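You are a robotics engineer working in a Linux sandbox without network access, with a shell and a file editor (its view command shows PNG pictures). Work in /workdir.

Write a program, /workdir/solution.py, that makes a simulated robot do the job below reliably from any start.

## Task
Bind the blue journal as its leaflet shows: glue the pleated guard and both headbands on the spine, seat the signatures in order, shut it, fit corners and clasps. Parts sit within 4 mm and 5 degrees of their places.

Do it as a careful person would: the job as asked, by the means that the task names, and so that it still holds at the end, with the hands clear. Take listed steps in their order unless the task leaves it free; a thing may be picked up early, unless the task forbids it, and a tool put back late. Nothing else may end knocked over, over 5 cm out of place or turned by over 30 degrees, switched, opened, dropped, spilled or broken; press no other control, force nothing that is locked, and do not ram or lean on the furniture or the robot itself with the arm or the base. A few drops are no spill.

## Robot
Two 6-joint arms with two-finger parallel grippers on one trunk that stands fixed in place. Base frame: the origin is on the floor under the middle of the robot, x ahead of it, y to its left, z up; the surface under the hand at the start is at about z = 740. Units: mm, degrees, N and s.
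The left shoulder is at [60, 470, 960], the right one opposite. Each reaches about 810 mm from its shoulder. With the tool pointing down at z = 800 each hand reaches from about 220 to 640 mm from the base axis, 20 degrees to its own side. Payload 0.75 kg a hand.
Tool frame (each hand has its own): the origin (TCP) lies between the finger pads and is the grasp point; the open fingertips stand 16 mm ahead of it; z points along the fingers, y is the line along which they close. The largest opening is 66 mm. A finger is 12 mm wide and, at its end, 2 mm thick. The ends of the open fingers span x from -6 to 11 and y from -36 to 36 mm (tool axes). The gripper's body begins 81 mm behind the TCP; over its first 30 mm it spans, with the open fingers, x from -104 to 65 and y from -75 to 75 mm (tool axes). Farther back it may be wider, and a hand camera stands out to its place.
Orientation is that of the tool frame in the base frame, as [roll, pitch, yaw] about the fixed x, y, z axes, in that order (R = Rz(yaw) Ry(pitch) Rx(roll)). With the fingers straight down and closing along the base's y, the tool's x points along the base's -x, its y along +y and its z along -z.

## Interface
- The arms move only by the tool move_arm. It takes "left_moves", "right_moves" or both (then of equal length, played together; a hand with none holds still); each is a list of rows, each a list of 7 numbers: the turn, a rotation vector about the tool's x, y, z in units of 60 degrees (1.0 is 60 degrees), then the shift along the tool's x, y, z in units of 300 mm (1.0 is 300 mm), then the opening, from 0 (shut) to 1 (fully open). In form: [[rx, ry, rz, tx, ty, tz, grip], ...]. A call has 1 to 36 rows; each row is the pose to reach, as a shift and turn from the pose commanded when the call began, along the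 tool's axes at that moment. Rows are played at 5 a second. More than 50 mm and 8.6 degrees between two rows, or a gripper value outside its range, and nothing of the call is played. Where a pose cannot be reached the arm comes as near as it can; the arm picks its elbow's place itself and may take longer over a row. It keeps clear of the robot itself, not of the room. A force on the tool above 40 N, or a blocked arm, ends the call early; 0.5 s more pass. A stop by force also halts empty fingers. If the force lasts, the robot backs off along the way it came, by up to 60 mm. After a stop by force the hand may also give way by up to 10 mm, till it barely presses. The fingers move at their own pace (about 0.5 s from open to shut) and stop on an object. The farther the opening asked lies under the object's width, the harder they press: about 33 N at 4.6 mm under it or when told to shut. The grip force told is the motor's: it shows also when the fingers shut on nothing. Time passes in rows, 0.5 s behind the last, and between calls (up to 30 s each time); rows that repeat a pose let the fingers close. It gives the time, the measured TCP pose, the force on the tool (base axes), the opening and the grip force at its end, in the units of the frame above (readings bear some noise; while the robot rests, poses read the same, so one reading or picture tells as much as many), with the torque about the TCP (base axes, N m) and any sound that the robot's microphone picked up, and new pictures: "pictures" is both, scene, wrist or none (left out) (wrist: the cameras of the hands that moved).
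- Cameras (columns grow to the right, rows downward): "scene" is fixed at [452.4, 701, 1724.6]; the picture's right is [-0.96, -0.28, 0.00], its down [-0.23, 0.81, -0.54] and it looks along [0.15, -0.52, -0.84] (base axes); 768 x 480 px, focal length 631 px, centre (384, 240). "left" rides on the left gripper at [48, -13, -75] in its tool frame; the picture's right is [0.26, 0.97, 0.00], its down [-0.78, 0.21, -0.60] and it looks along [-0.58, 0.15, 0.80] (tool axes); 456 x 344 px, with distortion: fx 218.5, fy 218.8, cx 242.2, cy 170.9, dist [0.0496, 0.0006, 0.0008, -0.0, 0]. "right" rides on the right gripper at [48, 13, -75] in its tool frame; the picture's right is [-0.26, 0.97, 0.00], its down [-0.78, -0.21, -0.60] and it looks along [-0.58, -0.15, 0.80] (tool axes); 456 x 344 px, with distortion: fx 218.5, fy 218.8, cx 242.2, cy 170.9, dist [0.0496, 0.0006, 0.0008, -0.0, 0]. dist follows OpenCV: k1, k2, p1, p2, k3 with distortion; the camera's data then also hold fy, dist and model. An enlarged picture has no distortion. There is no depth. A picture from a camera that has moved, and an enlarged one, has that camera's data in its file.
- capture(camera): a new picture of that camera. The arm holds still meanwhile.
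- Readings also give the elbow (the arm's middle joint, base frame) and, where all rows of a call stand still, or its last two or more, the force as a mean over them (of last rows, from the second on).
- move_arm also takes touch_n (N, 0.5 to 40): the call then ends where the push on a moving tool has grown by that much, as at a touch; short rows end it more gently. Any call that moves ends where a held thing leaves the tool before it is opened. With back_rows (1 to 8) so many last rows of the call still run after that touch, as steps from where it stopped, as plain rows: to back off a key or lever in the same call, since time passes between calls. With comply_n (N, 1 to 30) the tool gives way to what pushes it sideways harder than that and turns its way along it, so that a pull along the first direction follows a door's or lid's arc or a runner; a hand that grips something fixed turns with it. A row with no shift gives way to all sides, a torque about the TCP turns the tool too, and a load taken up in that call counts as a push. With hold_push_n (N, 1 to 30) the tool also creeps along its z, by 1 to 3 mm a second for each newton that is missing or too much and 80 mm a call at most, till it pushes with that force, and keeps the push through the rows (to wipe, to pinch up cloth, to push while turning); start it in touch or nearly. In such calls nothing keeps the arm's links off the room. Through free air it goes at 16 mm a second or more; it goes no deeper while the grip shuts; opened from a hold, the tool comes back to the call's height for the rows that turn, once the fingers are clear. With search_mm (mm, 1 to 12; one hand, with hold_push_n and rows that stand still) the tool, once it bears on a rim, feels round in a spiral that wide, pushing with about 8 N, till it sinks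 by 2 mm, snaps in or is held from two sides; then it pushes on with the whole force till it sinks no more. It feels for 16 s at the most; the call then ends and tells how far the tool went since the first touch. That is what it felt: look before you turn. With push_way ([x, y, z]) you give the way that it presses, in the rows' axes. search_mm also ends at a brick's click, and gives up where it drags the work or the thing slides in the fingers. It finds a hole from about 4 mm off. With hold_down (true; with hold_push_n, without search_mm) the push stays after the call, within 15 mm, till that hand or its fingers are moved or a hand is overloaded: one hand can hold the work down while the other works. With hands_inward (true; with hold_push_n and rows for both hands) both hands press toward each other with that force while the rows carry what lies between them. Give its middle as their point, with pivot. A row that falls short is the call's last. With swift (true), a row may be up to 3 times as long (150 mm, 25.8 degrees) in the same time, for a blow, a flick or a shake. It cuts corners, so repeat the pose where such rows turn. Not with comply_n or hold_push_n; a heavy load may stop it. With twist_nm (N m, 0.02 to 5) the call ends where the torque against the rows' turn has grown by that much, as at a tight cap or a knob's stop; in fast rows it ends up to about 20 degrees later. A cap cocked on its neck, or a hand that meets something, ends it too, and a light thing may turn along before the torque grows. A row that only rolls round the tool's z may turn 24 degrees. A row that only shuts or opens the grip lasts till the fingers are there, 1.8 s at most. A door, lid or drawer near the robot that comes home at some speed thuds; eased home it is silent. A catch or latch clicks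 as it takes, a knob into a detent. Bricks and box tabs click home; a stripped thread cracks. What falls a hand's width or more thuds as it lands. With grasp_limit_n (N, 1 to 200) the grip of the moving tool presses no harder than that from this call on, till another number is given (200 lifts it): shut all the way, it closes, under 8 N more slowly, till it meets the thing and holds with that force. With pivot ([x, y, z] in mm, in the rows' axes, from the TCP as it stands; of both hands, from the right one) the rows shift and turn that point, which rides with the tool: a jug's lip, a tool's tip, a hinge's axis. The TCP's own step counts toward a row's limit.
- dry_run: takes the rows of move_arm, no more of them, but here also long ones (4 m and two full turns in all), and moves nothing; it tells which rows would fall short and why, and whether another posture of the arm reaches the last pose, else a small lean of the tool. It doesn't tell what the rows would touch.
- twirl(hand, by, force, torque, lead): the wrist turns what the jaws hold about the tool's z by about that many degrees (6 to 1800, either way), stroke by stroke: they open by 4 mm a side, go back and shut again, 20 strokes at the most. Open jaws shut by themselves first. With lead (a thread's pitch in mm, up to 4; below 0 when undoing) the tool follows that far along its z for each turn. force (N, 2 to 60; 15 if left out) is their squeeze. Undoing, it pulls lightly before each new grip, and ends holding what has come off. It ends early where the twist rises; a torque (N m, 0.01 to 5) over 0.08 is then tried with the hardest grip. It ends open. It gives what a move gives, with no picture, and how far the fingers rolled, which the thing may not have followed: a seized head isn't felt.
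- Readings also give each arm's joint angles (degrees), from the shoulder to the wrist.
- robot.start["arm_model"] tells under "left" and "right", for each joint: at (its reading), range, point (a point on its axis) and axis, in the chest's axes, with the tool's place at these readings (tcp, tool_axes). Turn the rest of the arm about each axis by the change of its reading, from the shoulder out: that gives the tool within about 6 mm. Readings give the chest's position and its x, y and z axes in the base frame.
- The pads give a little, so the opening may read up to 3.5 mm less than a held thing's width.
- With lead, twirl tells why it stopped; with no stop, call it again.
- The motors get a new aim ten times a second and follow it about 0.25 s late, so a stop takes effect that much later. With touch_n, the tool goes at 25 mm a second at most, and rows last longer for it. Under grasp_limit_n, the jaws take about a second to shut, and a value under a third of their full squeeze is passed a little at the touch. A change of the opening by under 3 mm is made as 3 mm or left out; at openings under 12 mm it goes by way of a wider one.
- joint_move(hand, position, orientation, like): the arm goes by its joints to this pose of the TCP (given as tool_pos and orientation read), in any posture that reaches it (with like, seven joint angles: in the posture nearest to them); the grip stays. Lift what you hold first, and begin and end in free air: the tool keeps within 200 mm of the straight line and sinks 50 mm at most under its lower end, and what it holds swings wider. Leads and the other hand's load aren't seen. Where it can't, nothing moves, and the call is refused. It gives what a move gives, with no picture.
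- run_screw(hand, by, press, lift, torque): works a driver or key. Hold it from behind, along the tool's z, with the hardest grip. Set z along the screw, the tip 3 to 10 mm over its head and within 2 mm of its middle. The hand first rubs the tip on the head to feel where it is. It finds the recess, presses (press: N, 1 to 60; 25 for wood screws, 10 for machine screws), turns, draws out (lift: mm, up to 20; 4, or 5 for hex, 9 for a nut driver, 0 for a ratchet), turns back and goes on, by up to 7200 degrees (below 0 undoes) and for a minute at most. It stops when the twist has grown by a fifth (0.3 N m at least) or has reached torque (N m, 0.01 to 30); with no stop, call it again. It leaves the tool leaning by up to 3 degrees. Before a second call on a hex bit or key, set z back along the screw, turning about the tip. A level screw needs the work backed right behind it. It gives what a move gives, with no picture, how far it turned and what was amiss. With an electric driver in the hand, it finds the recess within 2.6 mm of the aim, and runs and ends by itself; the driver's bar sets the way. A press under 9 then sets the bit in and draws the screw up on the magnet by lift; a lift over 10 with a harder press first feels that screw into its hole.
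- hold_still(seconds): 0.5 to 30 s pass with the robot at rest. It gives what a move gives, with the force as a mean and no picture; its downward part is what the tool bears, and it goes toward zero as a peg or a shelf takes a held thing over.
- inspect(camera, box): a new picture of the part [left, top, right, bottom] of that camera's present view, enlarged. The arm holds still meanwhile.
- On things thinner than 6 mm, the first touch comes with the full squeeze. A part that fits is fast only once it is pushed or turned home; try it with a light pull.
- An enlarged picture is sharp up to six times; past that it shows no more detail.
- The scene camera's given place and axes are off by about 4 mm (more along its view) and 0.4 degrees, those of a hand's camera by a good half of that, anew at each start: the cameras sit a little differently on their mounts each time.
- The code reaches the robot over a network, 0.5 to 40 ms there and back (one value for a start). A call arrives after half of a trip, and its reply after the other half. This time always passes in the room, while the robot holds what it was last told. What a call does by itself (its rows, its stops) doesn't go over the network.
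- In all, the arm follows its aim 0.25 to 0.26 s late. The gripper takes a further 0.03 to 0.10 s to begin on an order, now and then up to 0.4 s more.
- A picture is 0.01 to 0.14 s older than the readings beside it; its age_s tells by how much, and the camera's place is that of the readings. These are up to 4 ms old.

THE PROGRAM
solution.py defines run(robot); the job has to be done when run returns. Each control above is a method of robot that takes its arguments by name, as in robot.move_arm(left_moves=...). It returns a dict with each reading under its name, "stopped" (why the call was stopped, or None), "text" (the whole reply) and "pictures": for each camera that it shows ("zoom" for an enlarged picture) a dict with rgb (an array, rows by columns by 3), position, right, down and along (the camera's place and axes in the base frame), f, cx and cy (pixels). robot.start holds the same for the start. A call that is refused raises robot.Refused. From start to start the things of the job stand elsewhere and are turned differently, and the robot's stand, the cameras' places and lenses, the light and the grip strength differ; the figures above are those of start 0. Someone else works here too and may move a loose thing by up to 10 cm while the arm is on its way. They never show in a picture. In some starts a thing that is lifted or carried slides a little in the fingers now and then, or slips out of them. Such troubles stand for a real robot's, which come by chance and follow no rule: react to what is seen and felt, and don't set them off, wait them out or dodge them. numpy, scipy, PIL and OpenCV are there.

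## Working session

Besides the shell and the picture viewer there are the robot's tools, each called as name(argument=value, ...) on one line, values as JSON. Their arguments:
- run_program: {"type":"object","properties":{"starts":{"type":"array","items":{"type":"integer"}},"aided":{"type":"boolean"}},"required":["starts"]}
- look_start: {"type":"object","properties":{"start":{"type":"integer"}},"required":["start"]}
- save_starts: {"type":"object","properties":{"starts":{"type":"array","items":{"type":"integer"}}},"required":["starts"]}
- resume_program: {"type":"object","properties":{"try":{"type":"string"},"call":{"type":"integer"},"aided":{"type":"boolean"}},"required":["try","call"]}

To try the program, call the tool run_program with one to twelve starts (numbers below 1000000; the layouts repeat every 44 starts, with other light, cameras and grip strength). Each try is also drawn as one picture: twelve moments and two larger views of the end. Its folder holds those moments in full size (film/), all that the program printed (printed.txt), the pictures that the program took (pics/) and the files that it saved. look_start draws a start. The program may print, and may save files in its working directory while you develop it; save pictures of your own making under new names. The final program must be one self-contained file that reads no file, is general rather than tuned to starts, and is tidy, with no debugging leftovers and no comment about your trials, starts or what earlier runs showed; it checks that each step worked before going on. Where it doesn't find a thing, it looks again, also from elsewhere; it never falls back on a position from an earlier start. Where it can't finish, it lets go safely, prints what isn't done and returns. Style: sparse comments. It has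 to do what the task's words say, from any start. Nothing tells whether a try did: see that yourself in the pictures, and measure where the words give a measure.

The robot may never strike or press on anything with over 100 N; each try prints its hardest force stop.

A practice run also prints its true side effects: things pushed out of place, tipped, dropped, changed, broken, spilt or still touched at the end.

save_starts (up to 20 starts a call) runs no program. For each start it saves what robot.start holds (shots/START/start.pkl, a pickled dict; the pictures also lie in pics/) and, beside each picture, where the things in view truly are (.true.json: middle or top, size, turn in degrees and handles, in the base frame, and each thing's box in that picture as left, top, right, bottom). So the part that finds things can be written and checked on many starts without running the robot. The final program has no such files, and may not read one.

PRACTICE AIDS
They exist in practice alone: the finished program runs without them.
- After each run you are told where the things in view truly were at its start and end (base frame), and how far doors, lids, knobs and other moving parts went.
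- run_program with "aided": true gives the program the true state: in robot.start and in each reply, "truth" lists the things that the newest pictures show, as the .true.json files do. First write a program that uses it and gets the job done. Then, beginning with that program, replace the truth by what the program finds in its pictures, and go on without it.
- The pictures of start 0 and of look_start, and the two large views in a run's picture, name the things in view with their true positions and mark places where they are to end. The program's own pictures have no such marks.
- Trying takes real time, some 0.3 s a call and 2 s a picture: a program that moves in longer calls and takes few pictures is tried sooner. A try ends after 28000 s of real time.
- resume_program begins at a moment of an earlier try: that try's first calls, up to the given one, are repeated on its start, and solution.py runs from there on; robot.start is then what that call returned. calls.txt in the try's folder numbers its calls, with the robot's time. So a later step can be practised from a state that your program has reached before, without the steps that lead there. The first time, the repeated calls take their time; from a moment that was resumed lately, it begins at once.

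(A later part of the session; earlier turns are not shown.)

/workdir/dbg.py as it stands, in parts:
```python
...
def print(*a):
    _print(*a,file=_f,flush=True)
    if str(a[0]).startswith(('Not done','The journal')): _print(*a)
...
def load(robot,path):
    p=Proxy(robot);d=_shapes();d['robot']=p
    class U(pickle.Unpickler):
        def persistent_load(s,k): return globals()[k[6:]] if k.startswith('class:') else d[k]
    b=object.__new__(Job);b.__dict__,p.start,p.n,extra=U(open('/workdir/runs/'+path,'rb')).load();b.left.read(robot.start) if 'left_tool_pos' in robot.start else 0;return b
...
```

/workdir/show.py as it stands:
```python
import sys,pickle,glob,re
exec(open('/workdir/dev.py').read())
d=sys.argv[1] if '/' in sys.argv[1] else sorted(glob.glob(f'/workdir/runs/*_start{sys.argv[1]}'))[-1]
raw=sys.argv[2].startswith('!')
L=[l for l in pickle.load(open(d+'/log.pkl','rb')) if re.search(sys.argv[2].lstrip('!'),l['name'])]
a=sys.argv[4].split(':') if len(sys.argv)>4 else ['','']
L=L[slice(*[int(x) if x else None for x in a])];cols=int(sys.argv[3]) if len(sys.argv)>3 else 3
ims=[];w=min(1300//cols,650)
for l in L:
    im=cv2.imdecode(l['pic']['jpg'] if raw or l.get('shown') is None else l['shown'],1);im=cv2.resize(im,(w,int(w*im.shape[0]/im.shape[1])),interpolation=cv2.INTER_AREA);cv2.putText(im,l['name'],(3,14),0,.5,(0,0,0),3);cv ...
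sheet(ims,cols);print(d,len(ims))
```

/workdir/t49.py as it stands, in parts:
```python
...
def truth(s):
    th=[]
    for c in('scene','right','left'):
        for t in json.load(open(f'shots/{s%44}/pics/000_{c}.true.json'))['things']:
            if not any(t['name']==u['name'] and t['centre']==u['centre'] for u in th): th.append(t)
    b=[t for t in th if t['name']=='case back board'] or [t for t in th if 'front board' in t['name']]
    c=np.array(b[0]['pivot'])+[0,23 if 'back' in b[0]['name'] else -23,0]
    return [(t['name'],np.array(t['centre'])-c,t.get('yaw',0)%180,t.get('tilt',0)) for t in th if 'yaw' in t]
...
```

```bash
cd /workdir && for s in 55 62 72 48 61; do echo "--- $s"; ./lg $s 'seated|drag|^== (6|11|13|14|20)|(lower|fitted).*guard' 190 | sed -E 's/ share=[0-9.]+//; s/what=signature//; s/ est=[^ ]* [^ ]* [^ ]*\]\[/ est[/'; done; python3 -c "
import pickle
for t in pickle.load(open('runs/047_start55/truth.pkl','rb')):
    if 'board' in t['name'] or 'red' in t['name']: print(t)"
```

```text
--- 55
  drag miss=[0.3 1.1 0 0 0 0] p=[441.7 -58.9 774.0]
  lower miss=[0.4 0.2 0.3 0.1 -0.1 0] what=guard est[0.1 -0.1] true=[436.0 -65.0 784.0]y90T1
  fitted mm=0.62 degrees=0.66 what=guard est[0.6 -0.2] true=[436.0 -66.0 784.0]y90T1
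== 6 the red signature call 587 clock 732 cpu 111
  drag miss=[0.6 0.6 0 0 0 0] p=[442.0 60.5 774.0]
  seated mm=2.75 degrees=2.49 d=[-0.7 -0.1 -1.2 2.5 0.2 -0.1]  est[2.7 0] true=[436.0 67.0 831.0]y-90T3
  seated mm=3.78 degrees=2.51 d=[-1.0 -1.3 -1.2 2.5 0.4 -0.2]  est[2.7 0.2] true=[437.0 59.0 830.0]y-90T4
  seated mm=0.76 degrees=1.20 d=[-0.6 -0.1 -0.5 0.5 0.7 -0.9]  est[0.8 0.5] true=[437.0 61.0 830.0]y-90T1
  seated mm=3.02 degrees=3.54 d=[0.3 0.4 -0.8 3.5 0 0]  est[3.8 -0.2] true=[435.0 56.0 830.0]y-90T1
  seated mm=1.40 degrees=2.95 d=[0.5 2.2 -1.0 1.8 0.4 -2.3]  est[2.1 0.2] true=[434.0 49.0 830.0]y-90T1
== 11 shutting the front board call 869 clock 1040 cpu 138
  drag miss=[0.3 -0.4 0 0 0 0] p=[441.7 -60.3 774.0]
== 13 squaring the boards call 946 clock 1159 cpu 144
== 14 a clasp call 985 clock 1221 cpu 148
== 20 the last squaring of the boards call 1336 clock 1612 cpu 183
  drag miss=[1.5 -0.5 0 0 0 0.1] p=[557.9 122.4 774.0]
--- 62
  drag miss=[0.4 0.9 0 0 0 0] p=[444.4 -61.4 774.0]
  lower miss=[0.5 1.0 -1.2 0.1 -0.3 0.1] what=guard est[0.1 -0.3] true=[438.0 -61.0 784.0]y-90T1
  fitted mm=0.82 degrees=0.86 what=guard est[-0.3 -0.7] true=[438.0 -61.0 784.0]y-90T1
== 6 the red signature call 559 clock 654 cpu 89
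  drag miss=[1.1 -0.6 0 0 0 -0.1] p=[445.1 61.7 774.0]
  seated mm=1.07 degrees=2.19 d=[0.3 1.0 -0.4 2.1 -0.4 0]  est[2.4 -0.8] true=[442.0 76.0 831.0]y-90T2
  seated mm=2.98 degrees=2.92 d=[-0.9 0.1 -1.0 2.9 -0.1 0.3]  est[3.2 -0.4] true=[440.0 68.0 830.0]y-90T4
  seated mm=2.40 degrees=2.53 d=[-1.1 0.2 -0.6 2.5 0.1 -0.2]  est[2.8 -0.3] true=[440.0 62.0 830.0]y-90T3
  seated mm=3.15 degrees=2.64 d=[-1.4 -0.6 0 2.6 0.4 -0.2]  est[2.9 0.1] true=[440.0 54.0 830.0]y-90T4
  seated mm=4.10 degrees=2.70 d=[-1.1 -1.3 -0.8 2.7 -0.2 0.4]  est[2.9 -0.6] true=[440.0 48.0 830.0]y-90T3
  seated mm=2.39 degrees=2.76 d=[-0.9 0.4 -0.7 2.7 0 -0.6]  est[2.9 -0.4] true=[439.0 48.0 830.0]y-90T3
== 11 shutting the front board call 925 clock 1061 cpu 123
  drag miss=[0.1 0.2 0 0 0 0] p=[444.0 -62.1 774.0]
== 13 squaring the boards call 1003 clock 1184 cpu 129
== 14 a clasp call 1042 clock 1247 cpu 133
== 20 the last squaring of the boards call 1368 clock 1607 cpu 162
  drag miss=[0 4.8 0 0 0 -0.1] p=[559.0 121.1 774.0]
--- 72
  drag miss=[0.2 1.2 0 0 0 0] p=[434.5 -52.3 774.0]
  lower miss=[1.0 2.7 -0.6 0.5 -0.3 0.5] what=guard est[0.5 -0.3] true=[476.0 -282.0 759.0]y60T1
  lower miss=[-0.5 0.1 -1.6 0.1 0 0.1] what=guard est[0.1 -0.1] true=[438.0 -55.0 784.0]y-90T1
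  fitted mm=1.24 degrees=1.77 what=guard est[-1.8 -0.1] true=[438.0 -56.0 784.0]y-90T1
== 6 the red signature call 558 clock 708 cpu 90
  drag miss=[-0.4 1.8 0 0 0 0] p=[433.9 55.3 774.0]
  seated mm=1.52 degrees=0.95 d=[0.4 0 -1.1 0.9 0 -0.1]  est[1.7 -0.3] true=[438.0 66.0 830.0]y-90T2
  seated mm=2.44 degrees=3.55 d=[-0.5 1.4 -1.5 3.5 0.2 -0.3]  est[4.3 -0.1] true=[437.0 58.0 830.0]y-90T4
  seated mm=1.79 degrees=0.97 d=[-1.1 -0.3 -1.6 0.1 0.6 -0.8]  est[0.9 0.2] true=[437.0 53.0 830.0]y-90T1
  seated mm=2.70 degrees=2.58 d=[0.6 0.2 -1.4 2.6 0.1 -0.1]  est[3.3 -0.2] true=[437.0 45.0 830.0]y-90T4
  seated mm=0.43 degrees=3.41 d=[-1.0 1.4 -0.3 1.8 1.4 -2.6]  est[2.5 1.0] true=[437.0 44.0 830.0]y-90T4
== 11 shutting the front board call 873 clock 1055 cpu 120
  drag miss=[0.1 -1.4 0 0 0 -0.1] p=[434.4 -54.9 774.0]
== 13 squaring the boards call 948 clock 1176 cpu 126
== 14 a clasp call 952 clock 1183 cpu 127
== 20 the last squaring of the boards call 1314 clock 1608 cpu 160
  drag miss=[1.4 -2.2 0 0 0 0] p=[550.8 15.6 774.0]
--- 48
  drag miss=[0.2 0.7 0 0 0 -0.1] p=[380.3 0.7 774.0]
  lower miss=[-0.8 -0.5 0.1 -0.3 0 -0.1] what=guard est[-0.4 0] true=[388.0 4.0 784.0]y-90T0
  fitted mm=1.72 degrees=0.37 what=guard est[-0.3 -0.3] true=[388.0 4.0 784.0]y-90T0
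== 6 the red signature call 595 clock 695 cpu 86
  seated mm=2.29 degrees=3.02 d=[-0.1 -0.7 -0.9 -3.0 -0.4 -0.4]  est[-3.5 -0.5] true=[386.0 20.0 829.0]y-89T3
  seated mm=1.81 degrees=1.16 d=[0.4 0.4 -1.1 -1.1 0 -0.4]  est[-1.7 -0.1] true=[387.0 13.0 830.0]y-89T2
  seated mm=2.70 degrees=2.12 d=[-0.4 -0.4 -1.4 2.1 0.3 -0.3]  est[1.5 0.2] true=[386.0 2.0 830.0]y-89T2
  seated mm=1.59 degrees=2.36 d=[0.8 -1.9 -1.2 -2.4 0 0.1]  est[-3.0 -0.1] true=[387.0 -2.0 830.0]y-89T2
  seated mm=2.97 degrees=2.56 d=[-0.4 0.7 -0.3 -2.4 0.7 -0.3]  est[-3.0 0.6] true=[387.0 -8.0 830.0]y-89T3
== 11 shutting the front board call 867 clock 979 cpu 112
== 13 squaring the boards call 904 clock 1048 cpu 116
== 14 a clasp call 908 clock 1055 cpu 117
== 20 the last squaring of the boards call 1283 clock 1479 cpu 155
  drag miss=[2.2 2.4 0 0 0 -0.1] p=[497.3 112.8 774.0]
--- 61
  drag miss=[0.4 -0.4 0 0 0 -0.2] p=[385.4 -0.4 774.0]
  lower miss=[0.4 0 -0.5 0.2 -0.2 -0.1] what=guard est[0.2 -0.2] true=[388.0 3.0 784.0]y-91T0
  fitted mm=0.61 degrees=0.65 what=guard est[0.3 -0.4] true=[388.0 3.0 785.0]y-91T0
== 6 the red signature call 567 clock 649 cpu 89
  seated mm=2.32 degrees=3.18 d=[0 0.7 -0.7 3.2 -0.2 0.1]  est[3.3 -0.3] true=[389.0 16.0 831.0]y-90T3
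  seated mm=1.51 degrees=0.47 d=[-0.9 0 -1.2 0.2 0 -0.4]  est[0.4 -0.1] true=[389.0 11.0 831.0]y-90T0
  seated mm=1.68 degrees=2.12 d=[-0.9 0.8 -0.9 2.1 0 -0.3]  est[2.2 -0.1] true=[388.0 3.0 831.0]y-90T2
  seated mm=1.77 degrees=0.75 d=[-0.7 -0.8 -0.5 0.7 0 -0.1]  est[0.9 -0.1] true=[388.0 -3.0 830.0]y-90T1
  seated mm=2.96 degrees=3.24 d=[-1.7 2.7 0 -0.2 1.0 -3.1]  est[0 0.9] true=[388.0 -9.0 830.0]y-90T0
== 11 shutting the front board call 818 clock 912 cpu 115
== 13 squaring the boards call 858 clock 983 cpu 119
== 14 a clasp call 897 clock 1047 cpu 127
== 20 the last squaring of the boards call 1266 clock 1447 cpu 160
  drag miss=[0.4 -0.1 0 0 0 0.1] p=[500.4 12.4 774.0]
{'name': 'red tabbed signature', 'centre': [550.0, 129.0, 830.0], 'size': [5.0, 146.0, 105.0], 'yaw': -89.0, 'tilt': 4, 'foot_top_z': [778.0, 883.0]}
{'name': 'case front board', 'centre': [550.0, 142.0, 830.0], 'handles': [[550.0, 140.0, 882.0]], 'moves': 'turns', 'axis': [1.0, 0.02, 0.0], 'pivot': [550.0, 142.0, 774.0], 'now': 92.0, 'shut_open': [90.0, 0.0]}
{'name': 'case back board', 'centre': [551.0, 93.0, 830.0], 'handles': [[551.0, 93.0, 882.0]], 'moves': 'turns', 'axis': [-1.0, -0.02, 0.0], 'pivot': [551.0, 96.0, 774.0], 'now': 89.7, 'shut_open': [90.0, 0.0]}
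```

```bash
cd /workdir && cat x_tug.py; ls runs/047_start55/*.pkl runs/047_start62/ck_[345]_* | xargs -n1 basename | tr '\n' ' '; for s in 55 62 72 48; do ./lg $s 'down|lower|bring' 260 '^== 3' '^== 4' | tail -3; done; ./lg 48 'down|lower|look|Trouble' 200 '^== 3' '^== 4' | sed -n '12,40p'
```

```text
FIRST[0]=3;LAST[0]=5
def tug(b,key):
    h=b.right;part=b.fitted[key];plan=b.plan(h,part,[part.T]);b.reach_for(h,part,plan.grip);h.jaws(0,grasp_limit_n=200)
    def spy(tag): print('  SPY',key,tag,b.left.reply['clock'],h.reply['right_force'],*[f"{t['name'].split()[-1]} {t.get('pivot',t['centre'])} T{t.get('tilt',t.get('now'))};" for t in b.robot.r.capture(camera='left')['truth'] if 'guard' in t['name'] or 'journal' in t['name'] or 'band' in t['name']])
    T=h.meant;h.line(above(T,10),3);spy('lifted');h.line(T,3);h.jaws(50);h.line(above(T,40),6)
    b.look([h],[b.spine])
def run(robot):
    b=load(robot,'039_start5/ck_4_330.pkl');AIDED[0]=1;b.glued={};b.bottle.origin=pose([*HOLDER, DECK + 12.3])
    try:
        for _ in range(10): b.left.read(b.robot.hold_still(seconds=30))
        for n,s in b.steps(): b.attempt(s);print('CLOCK',b.left.reply['clock'])
        b.left.read(b.robot.hold_still(seconds=30))
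        for key in (('band',1),('band',-1),'guard'): tug(b,key)
    finally: dump()
ck_0_0.pkl ck_10_823.pkl ck_11_869.pkl ck_12_890.pkl ck_13_946.pkl ck_14_985.pkl ck_15_1038.pkl ck_16_1091.pkl ck_17_1147.pkl ck_18_1199.pkl ck_19_1253.pkl ck_1_19.pkl ck_20_1336.pkl ck_2_37.pkl ck_3_189.pkl ck_4_369.pkl ck_5_534.pkl ck_6_587.pkl ck_7_670.pkl ck_8_722.pkl ck_9_773.pkl log.pkl truth.pkl ck_3_148.pkl ck_4_341.pkl ck_5_503.pkl   bring miss=[-0.1 0 -0.5 0 0 0.1] what=guard est=[441.8 -60.0 792.2][0 0] true=[436.0 -66.0 793.0]y90T0
  down 5:0.3,0.1,0.3 3:0.3,0.3,0.6 -0:0.3,0.1,0.5 -3:0.4,0.2,3.3
  lower miss=[0.4 0.2 0.3 0.1 -0.1 0] what=guard est=[442.0 -59.8 783.9][0.1 -0.1] true=[436.0 -65.0 784.0]y90T1
  bring miss=[0.4 0.1 1.1 0.1 0.1 0] what=guard est=[444.2 -61.9 790.6][-0.1 -0.1] true=[437.0 -62.0 793.0]y-90T1
  down 5:-0.8,-0.7,-0.5 3:-1.6,-1.4,-2.8 -0:0.4,1.0,0.0 -3:0.5,1.0,1.8
  lower miss=[0.5 1.0 -1.2 0.1 -0.3 0.1] what=guard est=[445.2 -60.7 782.5][0.1 -0.3] true=[438.0 -61.0 784.0]y-90T1
  bring miss=[0 -0.2 -0.7 -0.1 0 -0.1] what=guard est=[434.3 -52.1 792.3][0.2 0] true=[438.0 -55.0 794.0]y-90T1
  down 5:-0.2,0.1,0.3 3:0.0,0.4,0.1 -0:-0.4,0.1,0 -3:-0.5,0.1,1.4
  lower miss=[-0.5 0.1 -1.6 0.1 0 0.1] what=guard est=[433.8 -52.1 782.0][0.1 -0.1] true=[438.0 -55.0 784.0]y-90T1
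  bring miss=[0.3 0.4 1.0 0 0.1 -0.1] what=guard est=[379.6 -0.5 790.6][0 0] true=[388.0 4.0 790.0]y-90T1
  down 5:-0.8,-0.8,-0.3 3:-1.1,-1.6,-1.2 -0:-1.0,-1.2,1.3 -3:-0.8,-0.5,3.1
  lower miss=[-0.8 -0.5 0.1 -0.3 0 -0.1] what=guard est=[379.1 -0.6 783.7][-0.4 0] true=[388.0 4.0 784.0]y-90T0
  down 37:-0.2,0.3,0.1 34:-0.2,0.5,-0.9 31:-0.1,1.0,0.2 28:-0.7,0.5,0.4 25:-0.3,0.6,0.2 22:0.0,-0.3,-0.5 19:-0.4,-0.4,-0.8 16:0.1,-0.1,0.2 13:0.4,0.4,0.4 10:0.8,0.4,1.2 7:1.5,-0.6,3.8 4:2.3,-1.5,6.6
  lower miss=[2.3 -1.5 10.6 -0.3 -0.6 0.3] what=bottle est=[447.5 -336.0 823.5][-0.3 -0.6] true=[458.0 -330.0 827.0]y-88T3
  at set_down:1634 < put_away:1869 < glue:1900 < fit:1939 < fit_guard:1973
Trouble: the glue bottle cannot be set down there
  look72 0.69 | tool [0.6 0.2 0.2 -0.1 0 0.2] | glue bottle 0.67 [0.9 0 -0.8 -0.2 -0.7 -0.3]
  down 37:-0.3,-0.4,-0.5 34:0.2,-0.3,-0.2 31:0.2,0.5,-0.7 28:-0.2,0.4,0.8 25:0,0.6,0.1 22:-0.6,0.1,-0.7 19:-0.3,0.4,0.4 16:0.2,0.4,-0.1 13:-0.3,0.1,0.6 10:0.6,-0.1,1.4 7:1.7,-1.0,3.9 4:3.0,-4.1,5.7
  lower miss=[3.0 -4.1 9.7 -0.2 -0.6 -0.3] what=bottle est=[448.2 -338.7 822.9][-0.2 -0.6] true=[456.0 -331.0 826.0]y-88T8
  at set_down:1634 < put_away:1869 < fetch:1875 < fit:1940 < fit_guard:1973
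Trouble: the glue bottle cannot be set down there
  look75 0.74 | tool [0.1 -1.0 0.5 0 0 0] | glue bottle 0.75 [-9.3 0.6 -4.6 -0.3 -8.0 -0.1]
  down 37:0.2,-0.1,-0.5 34:0.2,-0.1,-0.7 31:0.4,0,0.2 28:0,-0.1,0.8 25:0.0,1.5,0.6 22:-0.7,1.4,0.3 19:-0.9,0.6,-0.9 16:-0.4,0.4,0.1 13:-0.5,-1.5,-1.2 10:-0.7,-1.7,-1.5 7:0.6,-0.5,0.8 4:0.6,-0.8,1.2 1:
  lower miss=[1.0 -0.5 -1.5 0 0.1 0] what=bottle est=[446.1 -335.4 811.9][-0.1 0.1] true=[456.0 -329.0 814.0]y-87T2
  look77 0.78 | tool [-0.1 1.0 1.6 -0.4 0.2 0] | glue bottle 0.86 [-0.8 -1.3 0 0 0 0.1]
  look78 0.82 | tool [-0.4 -0.1 0.4 0.1 0 -0.1]
  look84 0.78 | tool [-0.3 -0.7 0.5 -0.2 0 -0.2] | pleated guard 0.80 [0.3 2.2 -0.1 0 0 -0.7]
  look86 0.77 | tool [-0.3 -0.8 -0.1 0 0.1 -0.1] | pleated guard 0.77 [0.2 -0.2 -0.1 0 0 0]
  look90 0.83 | tool [0.4 -0.4 -0.6 0.1 0.2 0.2] | tool [0.1 -0.5 0.1 -0.1 0.1 0] | pleated guard 0.79 [0 0.1 -0.6 0.2 0.7 0.1] | case 0.88 [0 -0.3 0 0 0 0]
  look94 0.74 | tool [0 0 -0.4 0.1 0.2 0.1] | tool [0 -0.1 -0.1 0 0 0] | pleated guard 0.61 [-0.6 0.1 0 -0.3 0.4 -0.1] | case 0.86 [0 0 0 0 0 0.1]
  down 5:-0.8,-0.8,-0.3 3:-1.1,-1.6,-1.2 -0:-1.0,-1.2,1.3 -3:-0.8,-0.5,3.1
  lower miss=[-0.8 -0.5 0.1 -0.3 0 -0.1] what=guard est=[379.1 -0.6 783.7][-0.4 0] true=[388.0 4.0 784.0]y-90T0
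  look98 0.83 | tool [0.3 -0.6 -0.4 0 0.2 0] | tool [0 -0.4 0.5 -0.1 -0.1 0] | pleated guard 0.78 [0.2 -1.1 -0.2 0 -0.3 0] | case 0.84 [0.5 0.4 0 0 0 0]
```

```bash
cd /workdir && cat src/c_models.py; ./lg 64 'down|lower|look|Trouble|GONE' 330 '^== 3' '^== 4' | grep -A3 -B2 '37:' | cut -c1-60,150-330 | head -30
```

```text
# ---------------------------------------------------------------- the parts (mm)

def box(x, y, z):
    return np.array([(a, b, c) for a in span(x) for b in span(y) for c in span(z)], float)


def span(a):
    return (-a, a) if np.isscalar(a) else a


def prism(profile, axis, ends):
    return np.array([np.insert(np.array(p, float), axis, e) for p in profile for e in span(ends)])


def drum(radii, heights, centre=(0, 0)):
    turn = np.arange(20) * np.pi / 10
    return np.array([(centre[0] + r * np.cos(a), centre[1] + r * np.sin(a), z)
                     for r, z in zip(np.broadcast_to(radii, len(heights)), heights) for a in turn])


def cover_shape(label):
    """The hinge is the x axis; the open cover lies along +y with its inner face at z = 0."""
    solids = [(box(85, (0, 112), (-4, 0)), 'navy'), (box(80.3, (3, 107.5), (0, 0.1)), 'cream')]
    solids += [(box((x - 11, x + 11), (90.5, 112.3), (-4.3, 0.3)), 'brown') for x in (-32, 32)]
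    if label:
        solids.append((box(33.2, (25.1, 75), (0.1, 0.2)), 'green', 0.5))
    return Shape(solids, 1)


def signature_shape(colour):
    tab = TAB[colour]
    return Shape([(prism([(-1, 0), (1, 0), (1.85, 3), (1.85, 90), (-1.85, 90), (-1.85, 3)], 0, 73), 'paper'),
                  (box((tab - 10, tab + 10), 2.4, (81, 105)), colour, 2)])


def palm_shape(side):
    """The gripper's body, its two cameras and the wrist."""
    sizes = [((-26, 24), 75, (-105, -81)), ((-36, 24), 30, (-160, -100)), ((-104, -30), 26, (-140, -88)),
             ((24, 65), (-1 * side, -25 * side), (-100, -72)), ((40, 76), (-1 * side, -25 * side), (-141, -100)),
             (26, 30, (-230, -150))]
    return Shape([(box(*size), 'black', 0) for size in sizes])


# The binding board's origin is the top of the spine where the case lies in the middle of its block.
LEVEL, DECK, MAT = 774.0, -26.0, -34.0
RACK, STANDS, HOLDER = (198, 236, 274, 312, 350), (-285, -345), (65, -335)
ORDER = ('red', 'yellow', 'green', 'blue', 'purple')
TAB = {colour: 24 * (k - 2) for k, colour in enumerate(ORDER)}
PITCH = 7.2

TABLE = Shape([(box((-208, 600), 900, (MAT - 30, MAT)), 'mat', 0)])
BOARD = Shape([(box((-162, 122), 390, (-32, DECK)), 'wood', 0.5), (box(95, 100, (DECK, -4)), 'block', 0.5),
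               (drum(24, (DECK, 20), HOLDER), 'cork', 0.5)]
              + [(box((-60, 40), (y + 3 * w, y + 9 * w), (DECK, -4.5)), 'cork', 0.3) for y in RACK for w in (1, -1)]
              + [(box((-140, -50), (y - 2, y + 2), (DECK, 14)), 'steel') for y in STANDS], 1)
SPINE = Shape([(box(85, 23, (-4, 0)), 'navy'), (box(83.4, 21.1, (0, 0.1)), 'lining')], 1)
FRONT, BACK = cover_shape(True), cover_shape(False)
SIGNATURES = {colour: signature_shape(colour) for colour in ORDER}
GUARD = Shape([(box(75.5, 18.7, (0, 2)), 'grey')] + [(box((73.7 * w, 75.5 * w), 18.7, (0, 15)), 'grey', 3) for w in (1, -1)]
              + [(prism([(y - 0.7, 0), (y + 0.7, 0), (y + 0.7, 15.2), (y, 19.2), (y - 0.7, 15.2)], 0, 75.5), 'grey')
                 for y in PITCH * (np.arange(6) - 2.5)])
BAND = Shape([(box(4, 17.9, (0.85, 11.35)), 'cloth'), (box(3.2, 17.2, (0, 1)), 'cloth', 0),
              (prism([(x * w, z) for w in (1, -1) for x, z in ((4, 11.35), (4, 12), (3.24, 14.35), (1.24, 15.8))], 1, 18), 'stripe')]
             + [(box(3.99, (17.7 * w, 17.89 * w), (0.86, 11.3)), 'cloth', 1.5) for w in (1, -1)])
CLASP = Shape([(box(7.9, 28.9, (0, 1.4)), 'brass'), (drum((4.5, 4.5, 2.7), (1.4, 2.4, 4.4)), 'brass', 0)]
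              + [(prism(np.array(leg) * [w, 1], 0, 7.9), 'brass') for w in (1, -1)
                 for leg in ([(28.9, 0), (27.5, 0), (27.5, -14.9), (28.9, -14.9)],
                             [(28.9, -14.9), (27.5, -14.9), (29.1, -19.3), (29.9, -19.3)])])
CORNER = Shape([(box((-24, 1.6), 3.42, (0, 1.2)), 'brass'), (box((0, 1.6), 3.42, (-24, 0)), 'brass')]
               + [(np.array([(x, w * (y - t), z) for t in (0, 1) for x, y, z in
                             ((0, 3.42, 0), (-24, 3.42, 0), (-22, 3.6, -4), (-2, 4.5, -24), (-0.5, 4.5, -24))]), 'brass')
                  for w in (1, -1)])
BOTTLE = Shape([(drum((10, 17, 17), (31, 37, 105)), 'white'), (drum(9.5, (17, 31)), 'green'), (drum((1.3, 3.7), (0, 17)), 'green')])

TRUNK = Shape([(box((-200, 150), 600, (600, 835)), 'black', 0)], 50)
LIMB = Shape([(box(48, 48, (-40, 335)), 'black', 0)])
BLADE = np.array([(8.7, -0.1, 16), (-1, -0.1, 16), (8.7, 2.15, 16), (-1, 2.15, 16), (18, 4.5, -30), (18, 22.3, -30),
                  (-26.6, 7.05, -55), (-26.6, 22, -55)])
HEEL = np.array([(x, y, z) for x, z in ((16, -30), (27.5, -46), (27.5, -53), (20, -59), (20, -81), (-24, -81), (-24, -52))
                 for y in (1.6 - z / 10, 26)])
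FINGERS = [Shape([(BLADE * [1, way, 1], 'black'), (HEEL * [1, way, 1], 'black', 0)]) for way in (1, -1)]
  down -57:-0.4,0.3,-0.7 -40:0.0,-0.1,-0.4 -24:-0.2,0.4,-0.9
  look77 0.67 | tool [-0.1 0.3 0.5 -0.1 0 -0.1] | glue bottl
  down 37:0.3,1.1,0.1 34:-0.2,0.9,-0.9 31:-0.4,0.7,0.1 28:-0 10:1.0,-0.6,2.1 7:1.2,-0.3,4.9
  lower miss=[1.2 -0.3 11.9 -0.1 -0.7 -0.1] what=bottle est=
  at set_down:1634 < put_away:1869 < glue:1900 < fit:1939 < 
Trouble: the glue bottle cannot be set down there
  look80 0.71 | tool [0.9 -0.4 0.3 -0.1 0 0.1] | glue bottle
  down 37:-0.1,0.1,-0.2 34:-0.1,-0.5,-0.1 31:0.0,0.3,0.0 28:,-0.7 10:0.1,-0.1,1.6 7:0.2,0,4.4 4:0.6,0.8,7.0
  lower miss=[0.6 0.8 11.0 -0.2 -0.5 0.3] what=bottle est=[4
  at set_down:1634 < put_away:1869 < fetch:1875 < fit:1940 <
Trouble: the glue bottle cannot be set down there
  look83 0.71 | tool [0.1 -0.5 0.3 -0.1 0 0.1] | glue bottle
  down 37:-0.1,-0.1,-0.3 34:0.3,0.4,0 31:-0.2,-0.2,-0.4 28:010:-0.1,0.6,1.3 7:0.6,1.5,4.0 4:0.8,1.8,6.8
  lower miss=[0.8 1.8 10.8 -0.2 -0.5 0.3] what=bottle est=[4
  at set_down:1634 < put_away:1869 < fetch:1875 < fit:1940 <
Trouble: the glue bottle cannot be set down there
  look86 0.7 | tool [0.1 -0.4 0.3 0 0 0] | glue bottle 0.68 
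  down 37:0.3,0.6,-0.1 34:-0.4,0.1,-1.7 31:-0.6,0.0,-0.4 28:,0 10:0,0.3,1.4 7:-0.2,1.5,-0.1 4:-0.8,0.6,-0.1 1:-0.5,0.8,-0.4 -2:-0.2,1.1,0.5
  lower miss=[-0.2 1.1 -1.5 0.3 -0.2 -0.1] what=bottle est=[
  look88 0.8 | tool [-0.8 0.8 1.0 -0.3 -0.1 0] | glue bottle
  look89 0.82 | tool [-0.3 -0.7 0.2 0 0 0]
```

```bash
cd /workdir && for s in 49 61 72 45 55 75 48 62 64 65; do echo "--- $s"; ./lg $s 'what=bottle|down 37' 600 | grep -v bring | sed -E 's/down 37.* (13:[^ ]* 10:[^ ]* 7:[^ ]*).*/\1/; s/what=bottle//; s/(miss|end)=\[[^]]*\]//; s/gap=[0-9.]*//' | awk '/^ *13:/{h=$0;next}{print $0, h;h=""}' | cut -c1-150| head -6; done
```

```text
--- 49
  take    est=[429.2 -336.1 813.3][-0.3 0] true=[424.0 -339.0 813.0]y-90T2 
  down 37:0,0.4,-0.4 34:-0.4,0.1,0.1 32:-0.5,0.1,0.3 29:0.3,0.2,-0.1 26:0.1,0.1,-0.5 23:-0.2,0.0,0.6 20:-0.9,0.1,-0.4 18:0.1,0.1,0.1 15:0.1,0.2,0.0 12
  lower   est=[428.8 -335.6 812.6][0 0.2] true=[424.0 -339.0 813.0]y-88T1 
  take    est=[429.0 -335.1 812.8][0 0] true=[424.0 -339.0 813.0]y-90T2 
  down 37:0,0.1,-0.4 34:0,0.3,-0.2 32:0.6,0.3,0.2 29:-0.1,-0.1,0.4 26:0.2,0.2,-0.1 23:-0.3,-0.1,-0.1 20:-1.3,-0.7,-1.0 18:-0.7,-0.6,-1.0 15:-0.3,-0.4,
  lower   est=[430.9 -335.6 814.7][-0.1 -0.5] true=[426.0 -339.0 814.0]y-90T2 
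--- 61
  take    est=[448.9 -335.3 812.8][-0.8 -0.3] true=[449.0 -334.0 813.0]y-91T0 
  down 37:0.1,-0.4,0.1 34:0.0,-0.3,-0.1 32:0.2,-0.5,-0.4 29:0.2,-0.5,-0.3 26:0.2,-0.5,-0.3 23:0.7,-0.6,0.2 20:0.5,-0.5,-0.1 18:0.4,-0.6,-0.2 15:0.1,0.
  lower   est=[448.5 -336.2 813.0][-0.1 -0.1] true=[449.0 -334.0 813.0]y-91T0 
  take    est=[449.3 -336.5 812.8][0 0] true=[449.0 -334.0 813.0]y-91T1 
  down 37:0.0,-0.3,-0.2 34:-0.1,-0.1,-0.5 32:-0.3,0.0,0.4 29:-0.5,-0.1,-0.3 26:0.2,-0.3,-0.9 23:0.3,-0.4,1.0 20:0.5,-0.2,0.0 18:-0.6,-0.4,-1.3 15:-0.1
  lower   est=[449.5 -335.7 813.6][0.1 -0.1] true=[450.0 -333.0 814.0]y-91T0 
--- 72
  take    est=[498.1 -386.0 814.3][-1.0 -0.4] true=[501.0 -390.0 813.0]y-89T2 
  lower   est=[500.2 -386.6 813.9][0.1 -0.1] true=[502.0 -389.0 814.0]y-89T1   13:0.1,0.0,0.1 10:0.4,0.4,0.1 7:0.6,0.5,1.0
  take    est=[498.9 -386.5 812.8][0 0] true=[500.0 -390.0 813.0]y-90T1 
  down 37:0.3,0.0,0.0 35:0.4,-0.1,-0.4 32:0.4,0.2,0 29:0.2,0.1,0.7 26:0,0.2,-0.6 23:0.1,0.1,0.1 20:0.2,0.4,0.7 18:-0.3,0,0.0 15:-2.0,0.3,-1.6 12:-2.1,
  lower   est=[499.4 -387.3 812.9][-0.2 0.1] true=[502.0 -390.0 814.0]y-89T0 
--- 45
  take    est=[443.2 -335.2 812.5][-1.1 0.2] true=[453.0 -339.0 813.0]y-90T1 
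  lower   est=[443.6 -335.7 812.3][-0.1 0] true=[454.0 -339.0 813.0]y-93T0   13:-0.1,0.8,-0.2 10:0,-0.5,-0.3 7:0.1,-0.3,0.3
  take    est=[443.7 -336.4 812.8][0 0] true=[453.0 -339.0 813.0]y-91T1 
  lower   est=[443.2 -335.8 812.2][0.1 0] true=[454.0 -339.0 813.0]y-92T0   13:-0.4,0,-0.2 10:0.2,0.2,0.3 7:0.1,0.2,0.3
--- 55
  take    est=[506.8 -393.9 812.4][-0.2 -0.4] true=[498.0 -401.0 813.0]y-90T1 
  lower   est=[507.7 -394.3 811.8][0.1 -0.3] true=[499.0 -402.0 814.0]y-90T1   13:-0.5,2.0,0.0 10:-0.4,1.0,0.6 7:0.3,-0.2,-0.5
  take    est=[507.1 -394.2 812.8][0 0] true=[498.0 -401.0 813.0]y-89T1 
  lower   est=[507.5 -394.8 814.0][0.2 -0.3] true=[498.0 -401.0 813.0]y-92T1   13:0.2,0.3,-0.4 10:-0.2,0.3,0.4 7:-0.7,0.3,-1.0
--- 75
  take    est=[447.9 -333.8 812.9][-1.1 -0.6] true=[454.0 -335.0 813.0]y-90T0 
  lower   est=[447.8 -334.4 812.8][-0.2 0] true=[454.0 -335.0 813.0]y-89T0   13:0.0,-0.2,-0.1 10:0.9,1.2,0.1 7:-0.4,0.8,0
  take    est=[448.6 -335.0 812.8][0 0] true=[454.0 -336.0 813.0]y-89T1 
  lower   est=[448.0 -334.0 812.2][-0.1 -0.1] true=[455.0 -335.0 813.0]y-90T0   13:-0.2,0.3,-0.2 10:-0.2,0.3,0.1 7:-0.2,0.3,-0.1
--- 48
  take    est=[445.1 -334.3 812.0][0.2 -0.3] true=[455.0 -330.0 813.0]y-89T1 
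  lower   est=[447.5 -336.0 823.5][-0.3 -0.6] true=[458.0 -330.0 827.0]y-88T3   13:0.4,0.4,0.4 10:0.8,0.4,1.2 7:1.5,-0.6,3.8
  lower   est=[448.2 -338.7 822.9][-0.2 -0.6] true=[456.0 -331.0 826.0]y-88T8   13:-0.3,0.1,0.6 10:0.6,-0.1,1.4 7:1.7,-1.0,3.9
  lower   est=[446.1 -335.4 811.9][-0.1 0.1] true=[456.0 -329.0 814.0]y-87T2   13:-0.5,-1.5,-1.2 10:-0.7,-1.7,-1.5 7:0.6,-0.5,0.8
  take    est=[444.7 -335.6 813.3][-0.1 0] true=[454.0 -330.0 814.0]y-86T3 
  lower   est=[445.5 -334.3 812.1][0.2 0.1] true=[455.0 -330.0 813.0]y-85T1   13:-0.4,-0.3,-0.5 10:0.4,-0.3,0.8 7:0.8,-0.5,0.7
--- 62
  take    est=[509.5 -396.5 812.7][-0.7 -0.4] true=[499.0 -397.0 813.0]y-90T1 
  down 37:0,0.3,-0.5 34:0,0.3,0.5 32:-0.2,0.4,-0.2 29:-0.2,0.4,-0.7 26:-0.1,-0.6,-0.4 23:-0.3,-0.3,0.3 20:-0.3,0.1,0.3 18:0.3,0.1,0.0 15:0.2,0.5,-0.3 
  lower   est=[510.5 -396.6 812.8][0 -0.3] true=[500.0 -397.0 813.0]y-89T0 
  take    est=[509.5 -396.8 812.8][0 0] true=[499.0 -397.0 814.0]y-90T2 
  lower   est=[509.8 -397.0 813.3][0.2 0] true=[499.0 -397.0 813.0]y-94T0   13:-0.1,0.2,0.7 10:-1.4,-0.2,-2.5 7:-0.3,-0.2,-0.3
--- 64
  take    est=[454.4 -333.4 812.2][-0.4 -0.2] true=[452.0 -333.0 813.0]y-90T1 
  lower   est=[455.8 -334.2 824.7][-0.1 -0.7] true=[454.0 -334.0 827.0]y-88T3   13:0.4,-0.3,0.3 10:1.0,-0.6,2.1 7:1.2,-0.3,4.9
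  lower   est=[456.0 -333.7 824.1][-0.2 -0.5] true=[453.0 -333.0 826.0]y-88T3   13:0.2,0.4,-0.7 10:0.1,-0.1,1.6 7:0.2,0,4.4
  lower   est=[456.2 -333.0 824.1][-0.2 -0.5] true=[453.0 -333.0 826.0]y-88T3   13:-0.2,0.3,-0.6 10:-0.1,0.6,1.3 7:0.6,1.5,4.0
  lower   est=[455.0 -333.7 811.9][0.2 -0.1] true=[453.0 -333.0 814.0]y-88T2   13:-0.1,0.1,0 10:0,0.3,1.4 7:-0.2,1.5,-0.1
  take    est=[455.0 -335.0 813.4][-0.1 0.1] true=[452.0 -332.0 813.0]y-91T1 
--- 65
  take    est=[430.3 -335.0 812.3][0.2 0] true=[427.0 -334.0 813.0]y-90T1 
  down 37:-0.6,0.7,-1.4 34:-1.0,0.8,0.3 32:-0.7,1.2,-0.2 29:-0.5,0.7,0.6 26:0.5,0,0 23:0.7,-0.8,0.2 20:0.1,-1.4,0.0 18:0.4,-0.6,0 15:0.1,-0.7,0.1 12:0
  lower   est=[430.9 -334.4 812.2][0.3 0] true=[427.0 -334.0 813.0]y-90T1 
  take    est=[430.4 -334.3 812.8][0 0] true=[427.0 -334.0 813.0]y-91T1 
  down 37:-0.4,0.5,-0.5 34:-1.1,-0.3,-0.7 32:-1.1,-0.1,-0.4 29:-0.6,0.0,0.1 26:0.7,0.8,0.4 23:0.2,0.5,0.5 20:-0.6,-0.8,-1.3 18:-1.1,-1.2,-0.9 15:-0.3,
  lower   est=[431.5 -333.9 813.7][0.3 -0.3] true=[428.0 -334.0 814.0]y-89T1 
```

```bash
cd /workdir && for s in 48 64 61; do echo "--- $s"; ./lg $s 'bottle|down|glue' 260 '^== 3' '^== 4' | sed -E 's/\| tool \[[^]]*\]//g; s/\| case.*//' | head -14 | cut -c1-170; done
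```

```text
--- 48
  plan what=glue bottle n=3370 cost=3.43 awk=1.68 slants=[20.0 20.0] at=[0 0 70.0] open=54
  look35 0.66  | glue bottle 0.68 [-0.1 -0.1 -0.5 0 -0.2 0]
  look37 0.66  | glue bottle 0.71 [0.5 0.2 -0.3 0.2 0 0]
  take end=[0.7 0.5 2.2 0.2 0 0] gap=32.40 what=bottle est=[445.1 -334.3 812.0][0.2 -0.3] true=[455.0 -330.0 813.0]y-89T1
  look41 0.82   | glue bottle 0.77 [-0.4 1.1 0.6 -0.3 -0.1 -0.2] 
  look45 0.8   | glue bottle 0.76 [-0.2 0.3 0 -0.2 -0.1 0] 
  bring miss=[0.4 -0.5 -0.3 -0.1 -0.1 0] what=bottle est=[309.3 9.5 833.3][0.1 0.1] true=[317.0 14.0 836.0]y1T2
  look51 0.82   | glue bottle 0.75 [0.4 0.1 0.1 -0.1 0.2 0] 
  down -41:-0.1,0.4,-0.1 -24:0,0.2,0.3 -8:0.0,-0.1,-0.5 8:0.4,-0.5,-1.2 24:-0.4,0,-0.9 40:-1.0,0.1,-0.8 57:0.4,-1.0,0.4 73:0.8,-0.3,0.2
  glue bead=[7.7 47.1 47.7 51.2 53.8] bare=[2.4 2.7 3.0]
  look56 0.82   | glue bottle 0.78 [0.2 0.3 0 -0.2 0.1 -0.1] 
  look60 0.8   | glue bottle 0.72 [0.2 0.2 0.1 -0.1 0.1 -0.1] 
  bring miss=[0.2 -0.5 -0.6 -0.1 0.1 -0.2] what=bottle est=[309.6 -6.8 833.6][0.1 -0.1] true=[317.0 -2.0 836.0]y-14T2
  look66 0.83   | glue bottle 0.73 [0.4 -0.1 0.1 0 0.2 0] 
--- 64
  plan what=glue bottle n=3381 cost=3.50 awk=1.69 slants=[20.0 20.0] at=[0 0 70.0] open=54
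  look43 0.65  | glue bottle 0.64 [0 -0.1 -0.3 -0.4 -0.1 0]
  look45 0.69  | glue bottle 0.69 [0.2 0.2 -0.3 0 -0.1 0]
  take end=[1.0 -0.4 2.0 0.1 0 -0.1] gap=32.30 what=bottle est=[454.4 -333.4 812.2][-0.4 -0.2] true=[452.0 -333.0 813.0]y-90T1
  look49 0.83   | glue bottle 0.78 [-3.6 0.3 -0.5 0 -2.0 0.2] 
  look53 0.8   | glue bottle 0.76 [0.3 0.2 0.2 -0.1 0.2 0] 
  bring miss=[0 0.2 -0.1 -0.1 0 0.1] what=bottle est=[321.0 10.2 833.1][0.1 0] true=[317.0 11.0 835.0]y45T2
  look59 0.8   | glue bottle 0.70 [-0.3 0.4 -0.2 -0.2 -0.2 0] 
  down -41:0.3,0.5,-0.1 -24:0.4,-0.4,0 -8:-0.1,-1.5,-0.5 8:0.5,0.4,-0.6 24:-0.8,0.7,-0.1 40:0.3,0.6,0.7 57:-0.6,0.0,-0.5 73:-0.1,0.1,-0.6
  glue bead=[31.4 45.8 47.2 55.4 56.7] bare=[2.4 3.1 4.1]
  look64 0.82   | glue bottle 0.74 [-0.8 -0.4 -0.2 0.2 -0.5 0.1] 
  look68 0.81   | glue bottle 0.75 [-0.2 -0.2 0 0.1 -0.1 0] 
  bring miss=[-0.1 -0.1 0.2 0.1 0 -0.1] what=bottle est=[321.1 -5.8 832.9][-0.1 -0.1] true=[318.0 -4.0 835.0]y46T2
  look74 0.81   | glue bottle 0.66 [1.3 0.2 0.4 -0.1 0.8 0] 
--- 61
  plan what=glue bottle n=3170 cost=3.84 awk=2.01 slants=[25.0 25.0] at=[0 0 70.0] open=54
  look42 0.73  | glue bottle 0.71 [0.1 -0.6 0 -1.1 -0.3 0]
  look44 0.74  | glue bottle 0.72 [0.1 0.2 0 0.3 0 0]
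  take end=[-0.1 0.5 1.1 0.1 0.1 0] gap=32.40 what=bottle est=[448.9 -335.3 812.8][-0.8 -0.3] true=[449.0 -334.0 813.0]y-91T0
  look48 0.79   | glue bottle 0.67 [-0.4 0 -0.8 -0.2 0.6 0.1] 
  look52 0.8   | glue bottle 0.69 [0 0 0.4 0 0 0] 
  bring miss=[-0.5 0 -0.2 -0.1 0 -0.1] what=bottle est=[315.6 7.7 833.2][0.1 0] true=[318.0 11.0 834.0]y29T0
  look58 0.82   | glue bottle 0.65 [0 0 0.1 0 -0.1 -0.2] 
  down -41:-0.7,-0.4,-0.2 -24:-0.3,0.2,-0.4 -8:0.3,-0.5,-0.4 8:0.2,-0.4,-0.8 24:-0.4,0.1,-1.2 40:0.4,-0.3,-0.7 57:-0.2,0.0,-0.4 73:-0.7,-0.2,-0.1
  glue bead=[53.3 55.1 56.0 64.3 66.9] bare=[1.3 2.6 2.6]
  look63 0.8   | glue bottle 0.69 [0 0 -0.5 -0.1 0.2 0] 
  look67 0.8   | glue bottle 0.68 [0 0 0.4 0 -0.1 0] 
  bring miss=[-0.2 -0.3 -0.2 -0.1 0.1 -0.2] what=bottle est=[315.4 -8.2 833.2][0.1 -0.1] true=[318.0 -5.0 834.0]y29T0
  look73 0.83   | glue bottle 0.66 [0 0 0.1 0 -0.1 -0.1] 
```

```bash
cd /workdir && python3 show.py 48 '^(42|43|44|45):' 2 && python3 -c "
from PIL import Image; print(Image.open('v/m.png').size)"
```

```text
/workdir/runs/047_start48 4
(1300, 988)
```

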